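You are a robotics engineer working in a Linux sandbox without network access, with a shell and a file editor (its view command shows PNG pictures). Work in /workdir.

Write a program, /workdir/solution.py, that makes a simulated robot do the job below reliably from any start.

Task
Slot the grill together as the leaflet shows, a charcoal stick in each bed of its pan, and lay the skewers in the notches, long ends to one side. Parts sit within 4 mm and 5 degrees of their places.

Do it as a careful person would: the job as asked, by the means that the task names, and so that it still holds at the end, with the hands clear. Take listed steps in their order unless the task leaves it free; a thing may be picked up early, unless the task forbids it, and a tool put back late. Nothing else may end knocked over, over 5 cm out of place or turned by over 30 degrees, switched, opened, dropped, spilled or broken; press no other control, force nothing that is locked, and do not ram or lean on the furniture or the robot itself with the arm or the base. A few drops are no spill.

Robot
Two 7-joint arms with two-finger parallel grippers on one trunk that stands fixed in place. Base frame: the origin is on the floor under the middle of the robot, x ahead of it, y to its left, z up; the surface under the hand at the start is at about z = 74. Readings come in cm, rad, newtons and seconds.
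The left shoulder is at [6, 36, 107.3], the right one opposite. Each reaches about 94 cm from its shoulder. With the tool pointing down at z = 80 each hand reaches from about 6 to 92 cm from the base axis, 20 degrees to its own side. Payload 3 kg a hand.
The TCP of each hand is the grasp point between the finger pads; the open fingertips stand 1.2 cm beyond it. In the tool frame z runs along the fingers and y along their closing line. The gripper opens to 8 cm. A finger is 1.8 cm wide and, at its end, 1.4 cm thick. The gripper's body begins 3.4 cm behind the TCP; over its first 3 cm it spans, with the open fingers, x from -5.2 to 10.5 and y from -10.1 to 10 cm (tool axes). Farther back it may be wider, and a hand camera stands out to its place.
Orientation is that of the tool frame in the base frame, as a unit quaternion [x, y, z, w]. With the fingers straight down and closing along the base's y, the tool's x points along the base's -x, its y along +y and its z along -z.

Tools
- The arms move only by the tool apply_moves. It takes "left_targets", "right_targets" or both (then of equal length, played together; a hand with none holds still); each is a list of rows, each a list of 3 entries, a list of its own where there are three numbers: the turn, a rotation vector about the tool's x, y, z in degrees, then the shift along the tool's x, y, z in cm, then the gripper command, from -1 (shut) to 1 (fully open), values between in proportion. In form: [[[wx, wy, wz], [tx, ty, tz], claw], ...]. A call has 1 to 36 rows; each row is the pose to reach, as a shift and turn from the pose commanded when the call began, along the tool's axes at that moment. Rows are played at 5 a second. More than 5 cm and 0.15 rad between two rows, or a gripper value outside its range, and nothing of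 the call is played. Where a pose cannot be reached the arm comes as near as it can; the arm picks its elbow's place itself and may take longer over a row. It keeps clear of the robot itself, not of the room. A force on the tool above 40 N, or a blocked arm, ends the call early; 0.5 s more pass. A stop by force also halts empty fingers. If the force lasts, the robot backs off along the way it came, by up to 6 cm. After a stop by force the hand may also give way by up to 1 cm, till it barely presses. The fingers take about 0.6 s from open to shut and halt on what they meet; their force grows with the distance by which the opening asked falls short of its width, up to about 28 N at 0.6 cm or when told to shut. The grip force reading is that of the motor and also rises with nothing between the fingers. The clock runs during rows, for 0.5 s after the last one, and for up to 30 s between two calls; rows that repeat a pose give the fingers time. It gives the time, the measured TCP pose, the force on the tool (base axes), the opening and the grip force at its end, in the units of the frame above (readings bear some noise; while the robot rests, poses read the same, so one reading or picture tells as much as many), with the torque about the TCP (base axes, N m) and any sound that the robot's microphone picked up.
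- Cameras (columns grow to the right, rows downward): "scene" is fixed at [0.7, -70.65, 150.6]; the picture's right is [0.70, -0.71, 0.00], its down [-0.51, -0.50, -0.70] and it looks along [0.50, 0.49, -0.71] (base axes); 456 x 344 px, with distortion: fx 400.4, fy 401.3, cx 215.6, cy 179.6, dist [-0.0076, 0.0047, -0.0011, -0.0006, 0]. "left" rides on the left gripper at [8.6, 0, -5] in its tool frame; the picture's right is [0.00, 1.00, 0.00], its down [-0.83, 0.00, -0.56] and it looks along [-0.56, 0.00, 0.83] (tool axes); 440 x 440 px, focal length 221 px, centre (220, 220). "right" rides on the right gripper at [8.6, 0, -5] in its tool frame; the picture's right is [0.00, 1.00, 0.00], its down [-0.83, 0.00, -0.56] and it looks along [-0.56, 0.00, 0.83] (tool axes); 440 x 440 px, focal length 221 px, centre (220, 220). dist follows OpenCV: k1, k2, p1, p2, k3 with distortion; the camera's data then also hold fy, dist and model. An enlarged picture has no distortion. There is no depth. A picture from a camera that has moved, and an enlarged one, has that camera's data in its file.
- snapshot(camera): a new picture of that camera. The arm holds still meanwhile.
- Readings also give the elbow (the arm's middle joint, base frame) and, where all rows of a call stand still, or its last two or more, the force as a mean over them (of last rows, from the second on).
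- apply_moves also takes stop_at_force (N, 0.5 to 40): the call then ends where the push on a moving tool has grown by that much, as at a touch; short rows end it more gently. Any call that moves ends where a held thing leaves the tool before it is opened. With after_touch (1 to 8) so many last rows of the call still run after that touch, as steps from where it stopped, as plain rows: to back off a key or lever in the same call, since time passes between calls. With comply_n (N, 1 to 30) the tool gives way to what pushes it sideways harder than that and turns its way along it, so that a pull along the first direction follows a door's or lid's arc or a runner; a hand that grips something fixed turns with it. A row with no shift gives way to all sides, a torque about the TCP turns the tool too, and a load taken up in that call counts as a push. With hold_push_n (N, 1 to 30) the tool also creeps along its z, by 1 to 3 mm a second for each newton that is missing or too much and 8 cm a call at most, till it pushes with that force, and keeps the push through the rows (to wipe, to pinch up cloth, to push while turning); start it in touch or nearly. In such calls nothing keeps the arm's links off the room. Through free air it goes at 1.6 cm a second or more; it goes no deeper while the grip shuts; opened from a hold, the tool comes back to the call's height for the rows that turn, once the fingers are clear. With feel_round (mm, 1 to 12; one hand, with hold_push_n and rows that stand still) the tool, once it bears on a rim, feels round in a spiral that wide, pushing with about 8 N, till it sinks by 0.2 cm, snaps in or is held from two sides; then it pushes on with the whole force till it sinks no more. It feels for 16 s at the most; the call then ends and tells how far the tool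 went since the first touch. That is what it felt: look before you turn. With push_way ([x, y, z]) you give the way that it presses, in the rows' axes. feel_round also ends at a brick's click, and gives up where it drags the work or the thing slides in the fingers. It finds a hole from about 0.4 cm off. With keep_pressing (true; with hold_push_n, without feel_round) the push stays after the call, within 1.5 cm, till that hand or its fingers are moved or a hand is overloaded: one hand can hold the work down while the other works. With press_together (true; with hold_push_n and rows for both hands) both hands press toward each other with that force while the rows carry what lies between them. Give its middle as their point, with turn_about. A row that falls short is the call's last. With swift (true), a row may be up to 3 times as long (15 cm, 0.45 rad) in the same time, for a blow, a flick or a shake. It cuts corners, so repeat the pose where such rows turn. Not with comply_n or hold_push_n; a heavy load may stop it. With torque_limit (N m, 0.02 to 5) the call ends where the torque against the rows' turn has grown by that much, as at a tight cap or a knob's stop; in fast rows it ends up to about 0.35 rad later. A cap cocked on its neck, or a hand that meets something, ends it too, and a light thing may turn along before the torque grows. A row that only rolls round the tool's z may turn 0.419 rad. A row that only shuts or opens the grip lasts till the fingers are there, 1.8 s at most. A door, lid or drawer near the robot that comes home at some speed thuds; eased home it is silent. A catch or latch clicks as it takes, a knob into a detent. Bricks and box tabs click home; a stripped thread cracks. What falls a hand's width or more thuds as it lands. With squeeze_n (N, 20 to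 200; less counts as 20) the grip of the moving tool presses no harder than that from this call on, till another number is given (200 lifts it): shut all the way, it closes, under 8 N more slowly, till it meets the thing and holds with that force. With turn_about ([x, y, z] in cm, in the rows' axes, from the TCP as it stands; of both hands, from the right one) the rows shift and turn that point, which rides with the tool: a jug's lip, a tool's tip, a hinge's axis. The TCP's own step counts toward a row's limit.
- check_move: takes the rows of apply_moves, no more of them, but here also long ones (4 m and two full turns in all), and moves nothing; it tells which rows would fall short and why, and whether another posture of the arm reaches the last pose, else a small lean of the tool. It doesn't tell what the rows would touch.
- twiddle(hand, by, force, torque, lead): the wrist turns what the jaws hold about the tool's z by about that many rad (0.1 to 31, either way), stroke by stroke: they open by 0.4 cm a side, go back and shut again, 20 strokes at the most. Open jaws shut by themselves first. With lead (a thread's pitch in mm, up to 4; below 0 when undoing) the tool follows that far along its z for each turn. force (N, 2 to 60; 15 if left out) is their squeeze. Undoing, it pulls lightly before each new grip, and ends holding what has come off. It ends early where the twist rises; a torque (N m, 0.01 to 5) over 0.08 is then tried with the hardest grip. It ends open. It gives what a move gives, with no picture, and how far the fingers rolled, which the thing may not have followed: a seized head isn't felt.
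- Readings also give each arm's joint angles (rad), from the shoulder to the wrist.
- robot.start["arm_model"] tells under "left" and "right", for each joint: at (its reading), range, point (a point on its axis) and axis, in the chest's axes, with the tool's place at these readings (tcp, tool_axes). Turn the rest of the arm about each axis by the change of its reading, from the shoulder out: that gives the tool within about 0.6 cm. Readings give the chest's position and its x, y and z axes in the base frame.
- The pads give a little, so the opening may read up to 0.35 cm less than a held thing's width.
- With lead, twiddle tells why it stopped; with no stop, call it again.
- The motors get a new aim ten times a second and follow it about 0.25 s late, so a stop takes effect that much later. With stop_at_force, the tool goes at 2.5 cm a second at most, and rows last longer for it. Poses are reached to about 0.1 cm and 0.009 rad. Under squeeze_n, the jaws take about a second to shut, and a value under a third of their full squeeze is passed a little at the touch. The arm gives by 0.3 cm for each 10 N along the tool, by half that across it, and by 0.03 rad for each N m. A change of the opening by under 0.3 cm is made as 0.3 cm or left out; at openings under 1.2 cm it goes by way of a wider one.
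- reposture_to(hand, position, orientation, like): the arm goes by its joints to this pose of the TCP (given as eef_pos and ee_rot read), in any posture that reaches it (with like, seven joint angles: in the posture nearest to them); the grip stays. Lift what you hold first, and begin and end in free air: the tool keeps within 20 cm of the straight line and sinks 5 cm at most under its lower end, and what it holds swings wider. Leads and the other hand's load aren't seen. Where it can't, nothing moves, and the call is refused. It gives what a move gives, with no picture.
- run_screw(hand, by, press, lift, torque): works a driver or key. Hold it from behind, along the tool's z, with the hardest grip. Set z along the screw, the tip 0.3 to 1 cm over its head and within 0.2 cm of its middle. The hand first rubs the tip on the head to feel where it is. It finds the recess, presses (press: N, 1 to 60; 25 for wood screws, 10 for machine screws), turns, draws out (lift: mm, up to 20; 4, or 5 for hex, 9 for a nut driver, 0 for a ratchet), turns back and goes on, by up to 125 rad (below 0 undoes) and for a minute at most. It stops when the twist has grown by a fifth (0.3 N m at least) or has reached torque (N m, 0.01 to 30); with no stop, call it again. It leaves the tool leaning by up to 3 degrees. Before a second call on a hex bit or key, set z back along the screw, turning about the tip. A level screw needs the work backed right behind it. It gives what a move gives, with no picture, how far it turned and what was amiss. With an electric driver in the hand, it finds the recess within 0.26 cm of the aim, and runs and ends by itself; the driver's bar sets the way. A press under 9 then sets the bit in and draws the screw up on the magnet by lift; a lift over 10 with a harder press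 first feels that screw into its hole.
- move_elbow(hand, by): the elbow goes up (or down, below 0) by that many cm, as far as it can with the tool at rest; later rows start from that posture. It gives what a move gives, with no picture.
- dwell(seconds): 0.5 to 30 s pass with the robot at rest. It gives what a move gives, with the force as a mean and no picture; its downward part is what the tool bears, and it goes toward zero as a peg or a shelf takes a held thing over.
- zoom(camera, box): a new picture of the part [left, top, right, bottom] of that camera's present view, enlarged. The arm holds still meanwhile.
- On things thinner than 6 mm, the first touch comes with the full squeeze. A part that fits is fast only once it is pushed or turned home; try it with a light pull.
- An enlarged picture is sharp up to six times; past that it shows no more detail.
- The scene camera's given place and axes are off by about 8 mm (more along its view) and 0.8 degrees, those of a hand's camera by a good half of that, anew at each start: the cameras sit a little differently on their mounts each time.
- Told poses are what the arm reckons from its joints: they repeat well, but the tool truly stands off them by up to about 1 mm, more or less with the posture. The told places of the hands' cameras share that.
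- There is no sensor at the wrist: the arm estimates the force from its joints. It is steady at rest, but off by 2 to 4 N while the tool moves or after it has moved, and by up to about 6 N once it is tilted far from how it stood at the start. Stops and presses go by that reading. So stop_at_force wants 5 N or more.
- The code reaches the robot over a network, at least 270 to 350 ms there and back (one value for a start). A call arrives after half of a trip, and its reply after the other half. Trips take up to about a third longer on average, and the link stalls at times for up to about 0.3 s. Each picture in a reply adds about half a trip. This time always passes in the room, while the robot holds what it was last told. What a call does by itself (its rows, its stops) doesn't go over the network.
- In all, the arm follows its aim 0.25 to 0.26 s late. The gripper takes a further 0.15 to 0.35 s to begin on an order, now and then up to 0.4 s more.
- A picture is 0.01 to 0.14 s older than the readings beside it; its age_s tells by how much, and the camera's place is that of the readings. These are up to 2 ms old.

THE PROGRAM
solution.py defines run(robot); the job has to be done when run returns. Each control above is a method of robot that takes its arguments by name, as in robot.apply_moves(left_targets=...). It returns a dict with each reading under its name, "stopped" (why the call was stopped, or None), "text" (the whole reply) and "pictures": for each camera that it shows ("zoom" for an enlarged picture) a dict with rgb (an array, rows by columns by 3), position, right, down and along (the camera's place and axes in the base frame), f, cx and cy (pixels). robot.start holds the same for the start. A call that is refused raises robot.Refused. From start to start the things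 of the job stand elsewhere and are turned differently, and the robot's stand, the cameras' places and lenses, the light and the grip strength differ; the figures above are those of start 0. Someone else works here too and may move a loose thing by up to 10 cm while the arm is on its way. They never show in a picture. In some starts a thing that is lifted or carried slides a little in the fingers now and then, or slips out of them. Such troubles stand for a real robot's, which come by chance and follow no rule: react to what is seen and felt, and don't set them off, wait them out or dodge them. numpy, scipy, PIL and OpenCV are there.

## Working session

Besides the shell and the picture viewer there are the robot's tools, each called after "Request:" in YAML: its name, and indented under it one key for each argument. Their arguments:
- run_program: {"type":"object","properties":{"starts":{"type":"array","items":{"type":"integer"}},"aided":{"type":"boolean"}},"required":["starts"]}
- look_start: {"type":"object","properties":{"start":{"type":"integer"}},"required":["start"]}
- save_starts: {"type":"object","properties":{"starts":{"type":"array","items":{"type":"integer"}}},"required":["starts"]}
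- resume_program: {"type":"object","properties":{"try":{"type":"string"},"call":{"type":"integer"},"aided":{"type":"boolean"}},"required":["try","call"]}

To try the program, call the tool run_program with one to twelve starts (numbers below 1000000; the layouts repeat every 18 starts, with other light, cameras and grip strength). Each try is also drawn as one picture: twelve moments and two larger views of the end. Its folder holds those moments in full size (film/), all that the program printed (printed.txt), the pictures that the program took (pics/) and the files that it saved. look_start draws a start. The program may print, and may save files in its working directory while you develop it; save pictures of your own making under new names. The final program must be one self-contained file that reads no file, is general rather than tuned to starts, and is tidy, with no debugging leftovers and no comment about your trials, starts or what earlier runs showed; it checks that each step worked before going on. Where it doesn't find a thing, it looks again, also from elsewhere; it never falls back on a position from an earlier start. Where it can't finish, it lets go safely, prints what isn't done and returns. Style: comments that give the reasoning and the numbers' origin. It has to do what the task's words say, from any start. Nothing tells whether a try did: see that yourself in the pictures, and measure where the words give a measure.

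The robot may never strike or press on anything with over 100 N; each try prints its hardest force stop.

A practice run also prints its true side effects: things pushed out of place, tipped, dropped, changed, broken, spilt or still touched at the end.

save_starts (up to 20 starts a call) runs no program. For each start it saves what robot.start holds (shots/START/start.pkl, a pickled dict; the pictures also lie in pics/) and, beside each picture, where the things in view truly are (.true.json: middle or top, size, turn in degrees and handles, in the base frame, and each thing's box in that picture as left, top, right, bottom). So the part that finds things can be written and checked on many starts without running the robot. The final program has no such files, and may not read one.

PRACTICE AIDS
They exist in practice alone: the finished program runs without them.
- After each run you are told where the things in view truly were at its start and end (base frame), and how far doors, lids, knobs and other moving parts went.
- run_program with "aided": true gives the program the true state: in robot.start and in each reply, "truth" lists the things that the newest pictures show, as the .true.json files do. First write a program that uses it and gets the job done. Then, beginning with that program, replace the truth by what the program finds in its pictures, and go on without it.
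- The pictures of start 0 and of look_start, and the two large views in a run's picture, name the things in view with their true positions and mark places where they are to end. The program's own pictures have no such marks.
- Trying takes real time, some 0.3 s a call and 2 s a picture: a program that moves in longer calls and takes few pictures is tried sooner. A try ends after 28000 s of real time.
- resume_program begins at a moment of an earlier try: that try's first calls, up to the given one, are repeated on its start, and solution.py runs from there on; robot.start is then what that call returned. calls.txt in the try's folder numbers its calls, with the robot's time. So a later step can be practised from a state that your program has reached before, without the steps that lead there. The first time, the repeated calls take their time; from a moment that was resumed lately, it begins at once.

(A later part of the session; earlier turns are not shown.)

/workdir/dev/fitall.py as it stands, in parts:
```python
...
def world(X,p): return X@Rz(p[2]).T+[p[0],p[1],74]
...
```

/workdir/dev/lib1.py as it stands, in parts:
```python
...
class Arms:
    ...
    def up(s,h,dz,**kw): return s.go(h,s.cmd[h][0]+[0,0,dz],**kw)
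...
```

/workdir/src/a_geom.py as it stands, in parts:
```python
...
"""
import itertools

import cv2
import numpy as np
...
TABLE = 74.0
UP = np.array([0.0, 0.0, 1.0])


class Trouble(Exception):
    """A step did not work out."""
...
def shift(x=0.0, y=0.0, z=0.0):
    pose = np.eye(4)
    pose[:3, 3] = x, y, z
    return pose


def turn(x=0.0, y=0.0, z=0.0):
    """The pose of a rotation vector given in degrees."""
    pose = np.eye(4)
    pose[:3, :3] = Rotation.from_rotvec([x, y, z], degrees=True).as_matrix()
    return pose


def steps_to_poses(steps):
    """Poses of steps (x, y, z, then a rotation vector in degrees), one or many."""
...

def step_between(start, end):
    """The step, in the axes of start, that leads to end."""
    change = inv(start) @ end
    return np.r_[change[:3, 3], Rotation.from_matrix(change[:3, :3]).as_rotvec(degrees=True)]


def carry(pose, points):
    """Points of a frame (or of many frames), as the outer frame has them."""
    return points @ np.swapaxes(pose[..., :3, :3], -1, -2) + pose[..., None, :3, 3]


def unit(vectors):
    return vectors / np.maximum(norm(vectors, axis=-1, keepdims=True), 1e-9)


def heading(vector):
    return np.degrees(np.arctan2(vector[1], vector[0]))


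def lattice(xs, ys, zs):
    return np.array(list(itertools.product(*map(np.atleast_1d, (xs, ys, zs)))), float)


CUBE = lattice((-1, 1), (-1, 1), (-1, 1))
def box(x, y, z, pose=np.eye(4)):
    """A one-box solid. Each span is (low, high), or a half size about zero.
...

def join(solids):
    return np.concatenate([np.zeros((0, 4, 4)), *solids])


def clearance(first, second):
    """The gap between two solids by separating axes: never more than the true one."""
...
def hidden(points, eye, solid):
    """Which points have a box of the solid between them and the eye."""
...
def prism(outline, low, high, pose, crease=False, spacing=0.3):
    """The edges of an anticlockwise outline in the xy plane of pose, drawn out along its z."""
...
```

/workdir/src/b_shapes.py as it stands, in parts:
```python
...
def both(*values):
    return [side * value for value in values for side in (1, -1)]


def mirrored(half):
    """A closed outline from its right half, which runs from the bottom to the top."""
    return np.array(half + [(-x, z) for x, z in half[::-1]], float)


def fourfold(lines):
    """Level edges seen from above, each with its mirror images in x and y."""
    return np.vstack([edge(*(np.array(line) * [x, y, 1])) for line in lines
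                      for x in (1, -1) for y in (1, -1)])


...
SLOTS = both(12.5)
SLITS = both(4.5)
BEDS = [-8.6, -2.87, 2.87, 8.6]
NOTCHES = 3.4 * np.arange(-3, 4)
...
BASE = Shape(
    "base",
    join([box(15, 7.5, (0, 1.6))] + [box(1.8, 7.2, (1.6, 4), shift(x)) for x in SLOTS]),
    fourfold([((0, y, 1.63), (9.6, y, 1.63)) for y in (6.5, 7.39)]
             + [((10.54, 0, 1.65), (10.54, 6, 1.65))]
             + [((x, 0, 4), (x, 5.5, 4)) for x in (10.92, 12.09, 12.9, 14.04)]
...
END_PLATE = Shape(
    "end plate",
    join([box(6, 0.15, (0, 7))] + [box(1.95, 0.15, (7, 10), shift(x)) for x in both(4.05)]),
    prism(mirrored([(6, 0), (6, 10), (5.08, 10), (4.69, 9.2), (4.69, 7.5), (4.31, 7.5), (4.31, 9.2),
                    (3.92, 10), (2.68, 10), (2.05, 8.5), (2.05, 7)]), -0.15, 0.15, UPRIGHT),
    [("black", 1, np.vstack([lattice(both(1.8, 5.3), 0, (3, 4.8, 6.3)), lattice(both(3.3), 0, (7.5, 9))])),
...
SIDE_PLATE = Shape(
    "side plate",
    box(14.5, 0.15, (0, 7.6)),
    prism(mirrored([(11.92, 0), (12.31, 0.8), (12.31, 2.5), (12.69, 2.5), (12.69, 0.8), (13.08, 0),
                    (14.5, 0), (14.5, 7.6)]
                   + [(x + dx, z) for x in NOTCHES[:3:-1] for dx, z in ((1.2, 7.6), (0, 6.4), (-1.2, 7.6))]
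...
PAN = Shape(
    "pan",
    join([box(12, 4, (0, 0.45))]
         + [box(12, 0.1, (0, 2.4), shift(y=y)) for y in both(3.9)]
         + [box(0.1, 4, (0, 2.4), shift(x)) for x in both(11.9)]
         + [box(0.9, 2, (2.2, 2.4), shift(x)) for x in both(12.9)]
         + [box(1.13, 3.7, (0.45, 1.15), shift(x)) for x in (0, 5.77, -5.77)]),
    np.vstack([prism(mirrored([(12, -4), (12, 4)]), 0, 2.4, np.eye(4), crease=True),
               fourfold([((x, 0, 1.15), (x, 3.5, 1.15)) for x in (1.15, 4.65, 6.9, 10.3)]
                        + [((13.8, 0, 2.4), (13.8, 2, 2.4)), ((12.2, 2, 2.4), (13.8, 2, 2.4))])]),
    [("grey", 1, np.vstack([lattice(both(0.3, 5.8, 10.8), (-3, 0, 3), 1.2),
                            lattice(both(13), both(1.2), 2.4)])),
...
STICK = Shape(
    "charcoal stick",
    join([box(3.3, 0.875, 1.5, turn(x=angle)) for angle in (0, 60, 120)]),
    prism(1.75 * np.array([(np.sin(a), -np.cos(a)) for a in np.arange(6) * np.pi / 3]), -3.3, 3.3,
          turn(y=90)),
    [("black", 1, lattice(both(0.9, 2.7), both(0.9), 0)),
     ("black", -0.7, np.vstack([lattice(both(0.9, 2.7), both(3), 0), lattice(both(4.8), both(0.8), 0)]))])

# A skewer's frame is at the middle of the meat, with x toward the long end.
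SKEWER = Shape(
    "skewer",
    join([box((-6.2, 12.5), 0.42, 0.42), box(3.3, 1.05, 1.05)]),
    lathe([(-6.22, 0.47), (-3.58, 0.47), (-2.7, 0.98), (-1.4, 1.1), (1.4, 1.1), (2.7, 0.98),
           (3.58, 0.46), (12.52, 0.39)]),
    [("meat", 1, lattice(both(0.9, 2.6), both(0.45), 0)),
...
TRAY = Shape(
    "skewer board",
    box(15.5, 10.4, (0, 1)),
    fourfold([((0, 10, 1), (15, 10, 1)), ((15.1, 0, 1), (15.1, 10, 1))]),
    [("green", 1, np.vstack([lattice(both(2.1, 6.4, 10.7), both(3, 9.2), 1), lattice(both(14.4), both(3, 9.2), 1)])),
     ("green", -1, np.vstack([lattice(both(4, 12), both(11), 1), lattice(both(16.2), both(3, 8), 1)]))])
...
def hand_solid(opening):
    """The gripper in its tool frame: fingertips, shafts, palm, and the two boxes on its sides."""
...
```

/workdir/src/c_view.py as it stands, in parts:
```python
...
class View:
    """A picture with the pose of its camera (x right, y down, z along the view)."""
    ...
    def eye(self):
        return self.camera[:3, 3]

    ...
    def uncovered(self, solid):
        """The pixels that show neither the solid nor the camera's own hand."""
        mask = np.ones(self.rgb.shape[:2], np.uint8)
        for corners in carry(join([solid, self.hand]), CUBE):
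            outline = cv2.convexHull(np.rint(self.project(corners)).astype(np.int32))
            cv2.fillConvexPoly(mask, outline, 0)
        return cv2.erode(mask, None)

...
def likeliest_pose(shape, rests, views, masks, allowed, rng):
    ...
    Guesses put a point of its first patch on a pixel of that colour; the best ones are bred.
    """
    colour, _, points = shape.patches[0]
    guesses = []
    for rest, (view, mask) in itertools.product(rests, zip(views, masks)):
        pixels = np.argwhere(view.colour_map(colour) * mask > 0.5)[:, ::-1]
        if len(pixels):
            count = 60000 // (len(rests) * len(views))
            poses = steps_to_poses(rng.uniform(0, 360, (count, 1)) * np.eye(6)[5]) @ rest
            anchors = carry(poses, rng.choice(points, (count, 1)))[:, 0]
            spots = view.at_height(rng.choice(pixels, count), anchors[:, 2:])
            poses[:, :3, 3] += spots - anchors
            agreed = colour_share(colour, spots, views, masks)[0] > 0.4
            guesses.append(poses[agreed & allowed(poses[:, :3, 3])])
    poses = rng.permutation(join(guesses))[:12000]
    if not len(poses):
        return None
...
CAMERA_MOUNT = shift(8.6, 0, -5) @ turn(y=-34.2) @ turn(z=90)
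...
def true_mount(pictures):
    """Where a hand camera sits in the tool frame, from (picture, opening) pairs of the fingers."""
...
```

View /workdir/pics/a.png

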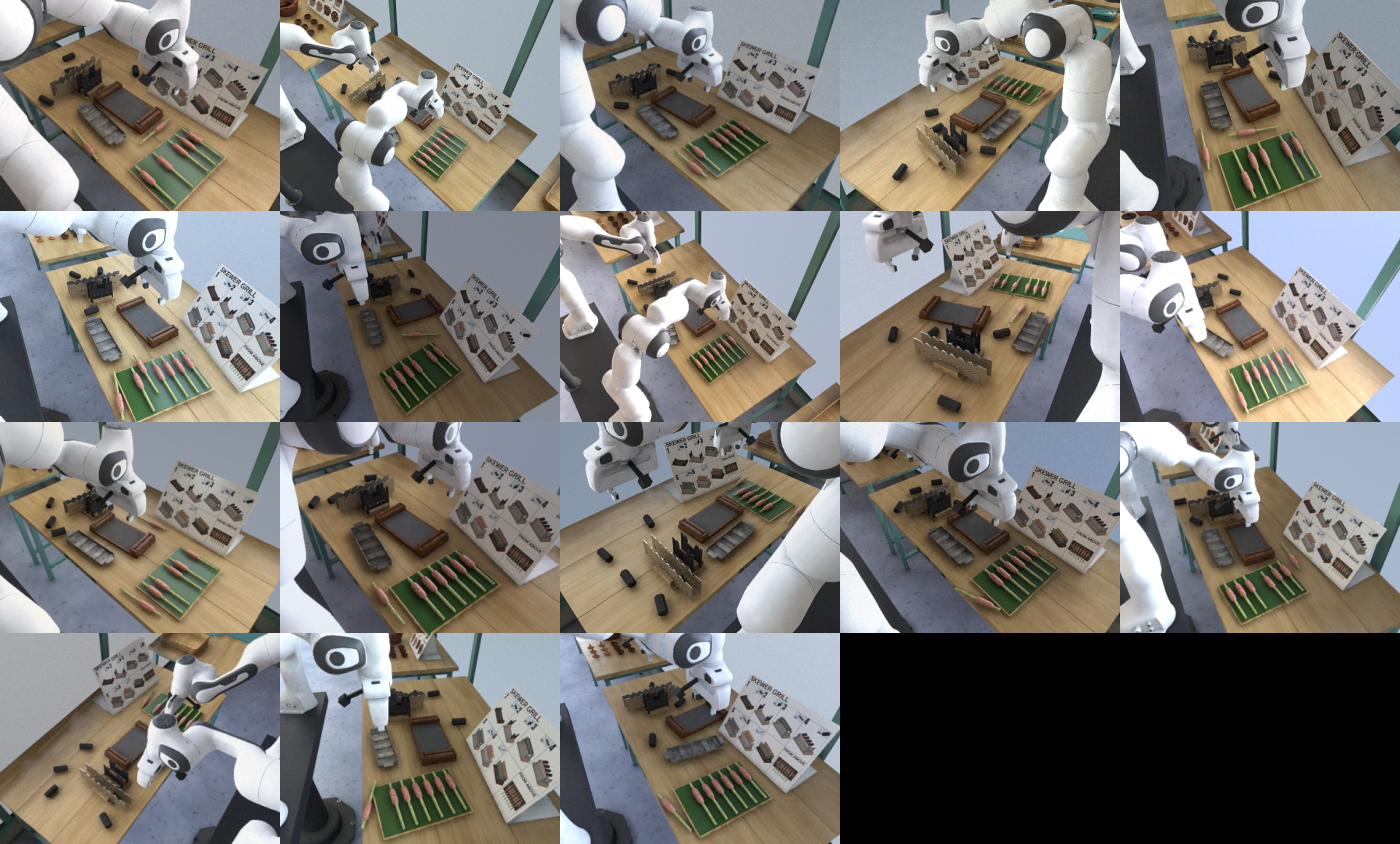

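```bash
cd /workdir; python - <<'E'
import re
def sub(f,a,b):
    s=open(f).read(); assert s.count(a)==1,(f,a,s.count(a)); open(f,'w').write(s.replace(a,b))
f='src/a_geom.py'
sub(f,'import itertools\n','import itertools\nfrom collections import namedtuple\n')
sub(f,'UP = np.array([0.0, 0.0, 1.0])\n','UP = np.array([0.0, 0.0, 1.0])\n# The tool with its fingers straight down; its camera then looks ahead along x.\nDOWN = np.diag([-1.0, 1, -1, 1])\n')
sub(f,'''def step_between(start, end):''','''def spin(degrees):
    """Turns about z, one or many."""
    return steps_to_poses(np.multiply.outer(degrees, np.eye(6)[5]))


def step_between(start, end):''')
sub(f,'''def carry(pose, points):''','''def close(first, second, distance, angle):
    step = step_between(first, second)
    return norm(step[:3]) <= distance and norm(step[3:]) <= angle


def carry(pose, points):''')
sub(f,'''def heading(vector):
    return np.degrees(np.arctan2(vector[1], vector[0]))
''','''def dot(first, second):
    return (first * second).sum(-1)


def heading(vectors):
    return np.degrees(np.arctan2(vectors[..., 1], vectors[..., 0]))
''')
sub(f,'''def join(solids):
    return np.concatenate([np.zeros((0, 4, 4)), *solids])
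''','''def beams(starts, ends, half):
    """Boxes of square section that hold the rods from starts to ends."""
    along = (ends - starts) / 2
    side = unit(np.cross(along, UP + 0.01))
    columns = [along + half * unit(along), half * side, half * unit(np.cross(along, side)),
               starts + along]
    return np.concatenate([np.stack(columns, -1), np.tile([0, 0, 0, 1], (len(along), 1, 1))], 1)


def join(solids):
    return np.concatenate([np.zeros((0, 4, 4)), *solids])


def swept(poses, solid):
    """The solid at all of these poses."""
    return join(poses[:, None] @ solid)
''')
f='src/b_shapes.py'
sub(f,'BEDS = [-8.6, -2.87, 2.87, 8.6]','BEDS = both(2.8, 8.4)')
sub(f,'''         + [box(1.13, 3.7, (0.45, 1.15), shift(x)) for x in (0, 5.77, -5.77)]),
    np.vstack([prism(mirrored([(12, -4), (12, 4)]), 0, 2.4, np.eye(4), crease=True),
               fourfold([((x, 0, 1.15), (x, 3.5, 1.15)) for x in (1.15, 4.65, 6.9, 10.3)]
                        + [((13.8, 0, 2.4), (13.8, 2, 2.4)), ((12.2, 2, 2.4), (13.8, 2, 2.4))])]),
    [("grey", 1, np.vstack([lattice(both(0.3, 5.8, 10.8), (-3, 0, 3), 1.2),''','''         + [box(1.12, 3.7, (0.45, 1.15), shift(x)) for x in (0, 5.6, -5.6)]),
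    fourfold([((x, 0, 1.15), (x, 3.4, 1.15)) for x in (1.12, 4.48, 6.76, 10.08)]
             + [((0, 3.96, 2.43), (11.7, 3.96, 2.43)), ((11.8, 0, 2.43), (11.8, 3.7, 2.43)),
                ((13.8, 0, 2.4), (13.8, 2, 2.4)), ((12.2, 2, 2.4), (13.8, 2, 2.4))]),
    [("grey", 1, np.vstack([lattice(both(0.3, 5.6, 10.8), (-3, 0, 3), 1.2),''')
sub(f,'''     ("black", -0.7, np.vstack([lattice(both(0.9, 2.7), both(3), 0), lattice(both(4.8), both(0.8), 0)]))])''',
'''     ("black", -0.7, np.vstack([lattice(both(0.9, 2.7), both(3), 0),
                                lattice(both(4.8), both(0.8), 0)]))])''')
f='src/c_view.py'
sub(f,'''        for corners in carry(join([solid, self.hand]), CUBE):
            outline''','''        boxes = carry(join([solid, self.hand]), CUBE)
        for corners in boxes[((boxes - self.eye) @ self.camera[:3, 2]).max(1) > 0.5]:
            outline''')
sub(f,'steps_to_poses(rng.uniform(0, 360, (count, 1)) * np.eye(6)[5]) @ rest','spin(rng.uniform(0, 360, count)) @ rest')
E
cat > src/e_arm.py <<'E'


# ---------------------------------------------------------------- the arms

class Arm:
    """One arm with its gripper and its camera. pose is where its tool stands."""

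    def __init__(self, robot, side):
        self.robot, self.side = robot, side
        self.outward = 1 if side == "left" else -1
        self.shoulder = np.array([6, 36 * self.outward, 107.3])
        self.mount, self.wood, self.held, self.grip = CAMERA_MOUNT, None, None, None
        self.pose = self.read(robot.start)
        self.gap = 8

    def read(self, reply):
        """Notes the opening in a reply and returns the tool's pose in it."""
        self.opening = reply[f"{self.side}_opening"]
        pose = shift(*reply[f"{self.side}_eef_pos"])
        pose[:3, :3] = Rotation.from_quat(reply[f"{self.side}_ee_rot"]).as_matrix()
        return pose

    def joints(self, poses):
        """Wrist and elbow for these tool poses, the elbow being up.

        By the arm's model, the wrist lies 20.7 behind the TCP and 8.8 beside the tool's axis, and
        the upper arm and the forearm are 32.66 and 39.28 long.
        """
        axis, back = poses[..., :3, 2], self.shoulder - poses[..., :3, 3]
        wrist = poses[..., :3, 3] - 20.7 * axis + 8.8 * unit(back - axis * dot(back, axis)[..., None])
        span = norm(wrist - self.shoulder, axis=-1, keepdims=True)
        ahead = (wrist - self.shoulder) / span
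        along = np.minimum((span ** 2 + 32.66 ** 2 - 39.28 ** 2) / (2 * span), 32.66)
        rise = np.sqrt(np.maximum(32.66 ** 2 - along ** 2, 0))
        return wrist, self.shoulder + along * ahead + rise * unit(UP - ahead * ahead[..., 2:])

    def polar(self, poses):
        """Poses as azimuth, radius and height from the shoulder, the tool's tilt about the radius
        and across it, and its twist. Straight lines in these keep the wrist in its range."""
        offset = poses[..., :3, 3] - self.shoulder
        local = spin(-heading(offset)) @ poses @ DOWN
        axis = local[..., :3, 2]
        tilt = unit(np.cross(UP, axis)) * np.degrees(np.arccos(np.clip(axis[..., 2:], -1, 1)))
        twist = heading((steps_to_poses(np.concatenate([0 * tilt, -tilt], -1)) @ local)[..., :3, 0])
        # The last joint turns by 164 degrees either way from a twist of 45 degrees inward.
        middle = -45 * self.outward
        return np.stack([heading(offset), norm(offset[..., :2], axis=-1), offset[..., 2],
                         tilt[..., 0], tilt[..., 1], (twist - middle + 180) % 360 - 180 + middle], -1)

    def from_polar(self, polar):
        return (shift(*self.shoulder) @ spin(polar[..., 0])
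                @ steps_to_poses(polar[..., [1, 1, 2, 3, 4, 4]] * [1, 0, 1, 1, 1, 0])
                @ spin(polar[..., 5]) @ DOWN)

    def between(self, start, end, shares):
        first, last = self.polar(np.array([start, end]))
        return self.from_polar(first + np.multiply.outer(shares, last - first))

    def strain(self, poses):
        """0 for poses in easy reach, rising toward the arm's limits, and infinite past them."""
        wrist, elbow = self.joints(poses)
        span, polar = norm(wrist - self.shoulder, axis=-1), self.polar(poses)
        bend = np.degrees(np.arccos(np.clip(dot(unit(wrist - elbow), poses[..., :3, 2]), -1, 1)))
        twist = abs(polar[..., 5] + 45 * self.outward) + abs(polar[..., 3])
        # The joints' ranges let the wrist come 21.3 to 71.9 from the shoulder.
        room = np.stack([(71.6 - span) / 1.5, (span - 22.5) / 3, (bend - 10) / 15, (156 - twist) / 15])
        return np.where(room < 0, np.inf, np.maximum(1 - room, 0) ** 2).sum(0)

    def solid(self, poses, gap):
        """The arm at all of these poses, with what it holds."""
        poses = np.reshape(poses, (-1, 4, 4))
        wrist, elbow = self.joints(poses)
        load = self.held.local @ self.held.shape.solid if self.held else join([])
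        return join([swept(poses, join([hand_solid(gap), box(4.6, 4.6, (-26, -10)), load])),
                     beams(wrist, (poses @ shift(z=-20.7))[:, :3, 3], 5.5), beams(elbow, wrist, 5.5)])

    def play(self, poses, **options):
        rows = [[step[3:].tolist(), step[:3].tolist(), self.gap / 4 - 1]
                for step in (step_between(self.pose, pose) for pose in poses)]
        reply = self.robot.apply_moves(**{f"{self.side}_targets": rows}, **options)
        measured = self.read(reply)
        # The readings scatter by more than the arm misses its aim, so the aim is kept if it is near.
        self.pose = poses[-1] if close(poses[-1], measured, 0.15, 0.5) else measured
        return reply["stopped"]

    def move(self, goal, gently=False):
        """Goes to the goal, easing in and out. A gentle move ends at a touch; returns whether the
        tool got there, which any other move has to."""
        stride, swing = (0.6, 2) if gently else (4.5, 8)
        probe = self.between(self.pose, goal, np.linspace(0, 1, 21))
        steps = np.array([step_between(*pair) for pair in zip(probe, probe[1:])])
        effort = 20 * max(norm(steps[:, :3], axis=1).max() / stride,
                          norm(steps[:, 3:], axis=1).max() / swing)
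        calls = int(effort / 21) + 1
        # The eased profile peaks at 1.5 times its mean speed.
        shares = np.linspace(0, 1, int(1.5 * effort / calls) + 4)[1:]
        shares = shares ** 2 * (3 - 2 * shares)
        start = self.pose
        for call in range(calls):
            # The force reading is off by up to 4 N in motion; twice that is a real touch.
            stopped = self.play(self.between(start, goal, (call + shares) / calls),
                                **({"stop_at_force": 8} if gently else {}))
            if stopped:
                break
        if self.held and self.opening < self.grip.width / 2:
            raise Trouble(f"the {self.held.shape.name} slipped out of the fingers")
        if gently:
            return close(self.pose, goal, 0.35, 2)
        if stopped or not close(self.pose, goal, 1, 4):
            raise Trouble(f"the {self.side} arm did not get where it was sent")
        return True

    def set_gap(self, gap):
        self.gap = gap
        self.play([self.pose] * 2)

    def picture(self, window=None):
        if window is None:
            return self.robot.snapshot(camera=self.side)
        return self.robot.zoom(camera=self.side, box=[float(value) for value in window])

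    def look(self, in_the_way=join([]), at=None):
        """A view through the hand's camera, enlarged round the points at, if any."""
        window = None
        if at is not None:
            local = carry(inv(self.pose @ self.mount), at)
            pixels = 220 + 221 * local[:, :2] / local[:, 2:]
            half = min(220, np.ptp(pixels, axis=0).max() / 2 + 15)
            middle = np.clip((pixels.min(0) + pixels.max(0)) / 2, half, 440 - half)
            window = np.r_[middle - half, middle + half]
        reply = self.picture(window)
        self.read(reply)
        picture = reply["pictures"][self.side if window is None else "zoom"]
        camera = shift(*picture["position"])
        camera[:3, :3] = Rotation.from_matrix(
            np.transpose([picture["right"], picture["down"], picture["along"]])).as_matrix()
        self.pose = camera @ inv(CAMERA_MOUNT)
        fingers_and_palm = self.pose @ hand_solid(self.opening)[:7]
        return View(picture, self.pose @ self.mount, join([fingers_and_palm, in_the_way]), self.wood)

    def calibrate(self):
        """Finds the camera's true mount from pictures of the open and the shut fingers."""
        pictures = []
        for gap, windows in ((0, [(130, 260, 310, 440)]),
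                             (8, [(0, 260, 180, 440), (260, 260, 440, 440)])):
            self.set_gap(gap)
            for window in windows:
                reply = self.picture(window)
                pictures.append((reply["pictures"]["zoom"], reply[f"{self.side}_opening"]))
        mount, support = true_mount(pictures)
        if support > 0.7:
            self.mount = mount

    def camera_at(self, x, y, z, yaw, pitch):
        """The tool pose that puts the camera there; y and yaw count toward this arm's side."""
        return (shift(x, y * self.outward, z) @ turn(z=yaw * self.outward) @ DOWN @ turn(y=pitch)
                @ shift(*-CAMERA_MOUNT[:3, 3]))
E
cat > src/f_plan.py <<'E'


# ---------------------------------------------------------------- planning

# pick and hold are the tool's pose in the thing's frame as the fingers come and once they are shut.
# gap is the opening on the way, width the opening on the thing, cost how awkward the grip is.
Grip = namedtuple("Grip", "pick hold gap width cost")
Plan = namedtuple("Plan", "cost arm thing grip target")


def grips(shape, spots, gap, width, back=0, pitches=(), rolls=(), skews=(), flipped=0):
    """Grips at spots, each (frame with y along the closing line, cost), with the TCP that far back.

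    The hand may pitch about the closing line. It may also come rolled about a round thing or
    skewed to a light one, which then turns into line as the fingers shut.
    """
    found = []
    for (spot, cost), flip, pitch, roll, skew in itertools.product(
            spots, (0, 1), *([0, *both(*angles)] for angles in (pitches, rolls, skews))):
        tool = turn(z=180 * flip) @ DOWN @ turn(y=pitch) @ shift(z=-back)
        if clearance(spot @ tool @ hand_solid(gap)[6:], shape.solid) > 0.15:
            found.append(Grip(spot @ turn(z=skew) @ turn(x=roll) @ tool, spot @ tool,
                              min(8, gap + abs(skew) * width / 60), width,
                              cost + flip * flipped + abs(pitch) / 8 + abs(roll) / 6 + abs(skew) / 5))
    return found


STALK_SPOTS = [(shift(6.3), 0), (shift(7.5), 0.7), (shift(9), 2.5), (shift(11), 5),
               (shift(-5.1) @ turn(z=180), 4)]
GRIPS = {
    # By a slotted block, across it.
    BASE: grips(BASE, [(shift(x, 0, 3.1) @ turn(z=90), 0) for x in SLOTS], 5.2, 3.6),
    # Plates by their faces, over their middle of mass and as deep as the palm allows.
    END_PLATE: grips(END_PLATE, [(shift(z=7), 0), (shift(z=7.3), 1)], 1.8, 0.28, pitches=(5, 10)),
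    SIDE_PLATE: grips(SIDE_PLATE, [(shift(z=5.4), 0), (shift(z=6), 1)], 1.8, 0.28, pitches=(5, 10)),
    # By a long wall, with the fingertips just over the middle ridge.
    PAN: grips(PAN, [(shift(0, y, z), cost) for y in both(3.9) for z, cost in ((2.5, 0), (2.7, 1))],
               2, 0.28, pitches=(5, 10)),
    # By its sides or, only to lay it down elsewhere, by its ends.
    STICK: grips(STICK, [(shift(x), abs(x)) for x in (0, 1.1, -1.1, 2.2, -2.2)], 5.2, 3.3, 0.55,
                 pitches=(8, 16, 25, 33, 40), skews=(12, 25))
    + grips(STICK, [(shift(y=y) @ turn(z=90), 2 + abs(y)) for y in (0, 0.8, -0.8)], 8, 6.5, 0.4,
            pitches=(10, 20, 30, 40)),
    # By the stalk, since the meat would keep a dent; best with the meat under the camera.
    SKEWER: [grip for gap, back, extra in ((2.6, 0.4, 0), (1.7, 0.7, 1.5))
             for grip in grips(SKEWER, [(spot, cost + extra) for spot, cost in STALK_SPOTS], gap, 0.7,
                               back, pitches=(8, 16, 25), rolls=(8, 16), skews=(15,), flipped=3)],
}
PLATES = END_PLATE, SIDE_PLATE
# From 8 cm short of a grip, the thing is in the middle of the hand camera's picture.
STAND_OFF = shift(z=-8)
# The room that a moving arm keeps; the survey's errors are a few mm.
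MARGIN = 2


def leaflet_steps(long_ends):
    """The parts in the leaflet's order, each with its places in the frame of the grill's base.

    The slots' floor is 1.6 high. The end plates' cut-outs are 7 above that and take the pan's tabs
    (2.2 above its bottom); their slits are 7.5 above it and meet those of the side plates (2.5).
    """
    return [(END_PLATE, [shift(x, 0, 1.6) @ turn(z=90) for x in SLOTS]),
            (PAN, [shift(z=6.4)]),
            (STICK, [shift(x, 0, 8.35) @ turn(z=90) for x in BEDS]),
            (SIDE_PLATE, [shift(0, y, 6.6) for y in SLITS]),
            (SKEWER, [shift(x, 0, 13.64) @ turn(z=90 * long_ends) for x in NOTCHES])]


def either_way(shape, pose):
    """The poses in which the shape fills the same place."""
    return pose @ spin([0] if shape is SKEWER else [0, 180])


class Planner:
    """Chooses grips, free spots, viewpoints and paths that are in reach and touch nothing."""

    def __init__(self, world, arms):
        self.world, self.arms = world, arms

    def crowding(self, arm, pose, gap, thing, support, reserved):
        """The cost of the hand's way to a grip or a release: it may come close to the table and
        to what supports the thing, and should keep away from all else."""
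        solid = arm.solid(pose @ np.array([shift(z=-back) for back in (0, 2, 4, 6, 8)]), gap, False)
        near = [*self.world.all(TRAY), *support]
        tight = join([TABLE_SOLID] + [other.solid for other in near if other is not thing])
        if clearance(solid, tight) < 0.04:
            return np.inf
        room = clearance(solid, join([self.world.solid(thing, *near), reserved]))
        return 4 * max(1.2 - room, 0) ** 2 if room > 0.25 else np.inf

    def taking(self, arm, thing, grip, reserved=join([])):
        return self.crowding(arm, thing.pose @ grip.pick, grip.gap, thing,
                             self.world.group(thing.parent), reserved)

    def reaching(self, arm, drops):
        return arm.strain(drops) + arm.strain(shift(z=7) @ drops)

    def leaving(self, arm, thing, grip, drop):
        on_grill = drop[2, 3] > TABLE + 6
        return self.crowding(arm, drop, grip.width + 0.8, thing,
                             self.world.group(self.world.base) if on_grill else [], join([]))

    def plan(self, things, targets, costs=0, limit=30, reserved=join([])):
        """The cheapest way, under limit, to bring one of these like things to one of the targets
        (with their own costs) in one grip; or None."""
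        options = []
        for thing, arm in itertools.product(things, self.arms):
            if arm.held is thing:
                options.append((0, arm, thing, arm.grip._replace(hold=inv(thing.local))))
            elif not isinstance(thing.parent, Arm):
                choice = GRIPS[thing.shape]
                picks = thing.pose @ np.array([grip.pick for grip in choice])
                strains = arm.strain(picks) + arm.strain(picks @ STAND_OFF)
                options += [(grip.cost + strain, arm, thing, grip)
                            for grip, strain in zip(choice, strains)]
        best = None
        for cost, arm, thing, grip in sorted(options, key=lambda option: option[0]):
            if cost + np.min(costs) >= limit:
                break
            drops = targets @ grip.hold
            # Other things being equal, the way is short and the wrist turns little.
            way = arm.polar(drops) - arm.polar(thing.pose @ grip.pick)
            totals = cost + costs + self.reaching(arm, drops) + abs(way) @ [2, 2, 0, 0, 0, 1] / 1000
            if totals.min() < limit and arm.held is not thing:
                totals += self.taking(arm, thing, grip, reserved)
            for k in np.argsort(totals)[:20]:
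                if totals[k] < limit:
                    total = totals[k] + self.leaving(arm, thing, grip, drops[k])
                    if total < limit:
                        best, limit = Plan(total, arm, thing, grip, targets[k]), total
        return best

    def detour(self, thing, targets, reserved):
        """A plan that lays a thing on a free spot from which it can be brought to a target."""
        rest = shift(z=TABLE - thing.shape.corners[:, 2].min())
        others = join([self.world.solid(thing), reserved])
        spots, costs = [], []
        for place in lattice(np.arange(30, 80, 3), np.arange(-48, 49, 3), 0):
            if self.world.on_table(place) and clearance(box(1.5, 1.5, 1, shift(*place) @ rest), others) > 2:
                for spot in shift(*place) @ rest @ spin(np.arange(0, 360, 30)):
                    room = clearance(spot @ thing.shape.solid, others)
                    if room > 2:
                        spots.append(spot)
                        costs.append(5 - room)
        spots, costs = join([spots]) if spots else join([]), np.array(costs, float)
        # Only spots count from which an arm that gets to the target can take the thing plainly.
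        plain = min(GRIPS[thing.shape], key=lambda grip: grip.cost).hold
        holds = np.array([grip.hold for grip in GRIPS[thing.shape] if grip.cost < 3])
        costs += np.min([arm.strain(spots @ plain) + self.reaching(arm, swept(targets, holds)).min()
                         for arm in self.arms], 0)
        for _ in range(12):
            chosen = np.argsort(costs)[:300]
            plan = self.plan([thing], spots[chosen], costs[chosen]) if len(chosen) else None
            if not plan:
                break
            with self.world.supposing(thing, plan.target):
                if self.plan([thing], targets, limit=7, reserved=reserved):
                    return plan
            costs[abs(spots - plan.target).max((1, 2)) < 3.1] += 1.5
        return None

    def serves(self, arm, shape, place):
        """Whether the arm easily gets such a part to that place. Plates cannot be laid down for
        the other hand to take, so it has to reach one of them, too."""
        easy = [grip for grip in GRIPS[shape] if grip.cost < 1.1]
        strains = self.reaching(arm, swept(either_way(shape, place), join([[grip.hold for grip in easy]])))
        if shape in PLATES:
            plates = join([[plate.pose for plate in self.world.all(shape)]])
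            strains += arm.strain(swept(plates, join([[grip.pick for grip in easy]]))).min(initial=np.inf)
        return strains.min() < 1

    def workable(self, base_pose):
        return all(any(self.serves(arm, shape, base_pose @ place) for arm in self.arms)
                   for shape, places in leaflet_steps(self.long_ends(base_pose)) for place in places)

    def long_ends(self, base_pose):
        """The side of the base (along its y) that faces the arm nearest to the skewers."""
        skewers = np.mean([skewer.pose[:3, 3] for skewer in self.world.all(SKEWER)] or [UP], 0)
        arm = min(self.arms, key=lambda arm: norm(arm.shoulder - skewers))
        return 1 if (arm.shoulder - base_pose[:3, 3]) @ base_pose[:3, 1] > 0 else -1

    def better_stands(self, base):
        """Poses close to the base's own in which all of the grill is in reach, with their costs."""
        others = self.world.solid(base)
        changes = lattice(np.arange(-15, 16, 1.5), np.arange(-15, 16, 1.5), np.arange(-90, 91, 10))
        # Its ends go 0.25 cm for each degree.
        costs = norm(changes * [1, 1, 0.25], axis=1) / 3
        found = []
        for k in np.argsort(costs):
            pose = shift(*changes[k, :2]) @ base.pose @ turn(z=changes[k, 2])
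            room = clearance(pose @ BASE.solid, others)
            ends = carry(pose, lattice(both(13), both(6), 0))
            if room > 1 and all(map(self.world.on_table, ends)) and self.workable(pose):
                found.append((pose, costs[k] + max(3 - room, 0)))
                if len(found) == 20:
                    break
        return join([[pose for pose, _ in found]] if found else []), np.array([cost for _, cost in found])

    def obstacles(self, arm):
        other, = (each for each in self.arms if each is not arm)
        return join([TABLE_SOLID, self.world.solid(), other.solid(other.pose, other.gap)])

    def clear_of_all(self, arm, pose):
        """The pose raised till the arm and its load are free by the margin."""
        obstacles = self.obstacles(arm)
        return next((raised for raised in (shift(z=rise) @ pose for rise in np.arange(2, 12, 0.5))
                     if clearance(arm.solid(raised, arm.gap), obstacles) >= MARGIN), shift(z=12) @ pose)

    def within_reach(self, arm, pose, height):
        """The pose at that height, drawn in or pushed out as far as the arm's reach asks."""
        polar = arm.polar(pose)
        polar[2] = height - arm.shoulder[2]
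        poses = arm.from_polar(polar + np.outer([0, *both(*range(1, 16))], np.eye(6)[1]))
        return poses[np.isfinite(arm.strain(poses)).argmax()]

    def path(self, arm, goal, lowest):
        """Waypoints up, across at the lowest clear height from lowest on, and down to the goal."""
        obstacles = self.obstacles(arm)
        room = min(MARGIN, clearance(arm.solid([arm.pose, goal], arm.gap), obstacles)) - 0.3
        for height in np.arange(max(lowest, arm.pose[2, 3], goal[2, 3]), 124, 2.5):
            points = [arm.pose, *(self.within_reach(arm, end, height) for end in (arm.pose, goal)), goal]
            legs = [arm.between(*pair, np.linspace(0, 1, count))
                    for pair, count in zip(zip(points, points[1:]), (8, 40, 8))]
            if all(clearance(arm.solid(leg, arm.gap), obstacles) >= room for leg in legs):
                return [end for start, end in zip(points, points[1:-1])
                        if not close(start, end, 0.3, 1) and not close(end, goal, 0.3, 1)] + [goal]
        raise Trouble(f"the {arm.side} arm has no free way")

    def viewpoint(self, arm, thing, pose):
        """A pose from which the arm's camera has a free, slanting view of a plate's face."""
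        obstacles, middle = self.obstacles(arm), (pose @ shift(z=4))[:3, 3]
        other, = (each for each in self.arms if each is not arm)
        points = carry(pose, thing.shape.edges[::8, :3])
        angles = lattice(np.arange(0, 360, 10), (28, 36, 45), (26, 32, 38, 44))
        # The camera looks 34 degrees off the fingers; the plate is to be 8 below the picture's middle.
        poses = np.array([shift(*middle) @ turn(z=azimuth) @ turn(y=elevation) @ shift(-distance)
                          @ turn(y=-elevation) @ DOWN @ turn(y=elevation - 48)
                          @ shift(*-CAMERA_MOUNT[:3, 3]) for azimuth, elevation, distance in angles])
        eyes = (poses @ arm.mount)[:, :3, 3]
        facing = abs(unit(eyes - middle) @ pose[:3, 1])
        costs = arm.strain(poses) + 4 * (1 - facing) + angles[:, 2] / 30
        best, limit = None, 8
        for k in np.argsort(costs):
            if costs[k] >= limit:
                break
            solid = arm.solid(poses[k], arm.gap)
            if (clearance(solid, obstacles) > 3
                    and clearance(solid, other.solid([other.pose, shift(z=-8) @ other.pose], 8)) > 4):
                cost = costs[k] + 5 * hidden(points, eyes[k], obstacles).mean()
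                if cost < limit:
                    best, limit = poses[k], cost
        if best is None:
            raise Trouble(f"no place to see the {thing.shape.name} from")
        return best
E
python - <<'E'
def sub(f,a,b):
    s=open(f).read(); assert s.count(a)==1,(f,a,s.count(a)); open(f,'w').write(s.replace(a,b))
f='/workdir/src/e_arm.py'
sub(f,'''    def solid(self, poses, gap):
        """The arm at all of these poses, with what it holds."""''','''    def solid(self, poses, gap, loaded=True):
        """The arm at all of these poses, with what it holds."""''')
sub(f,'if self.held else join([])','if self.held and loaded else join([])')
E
```

```text
(no output)
```

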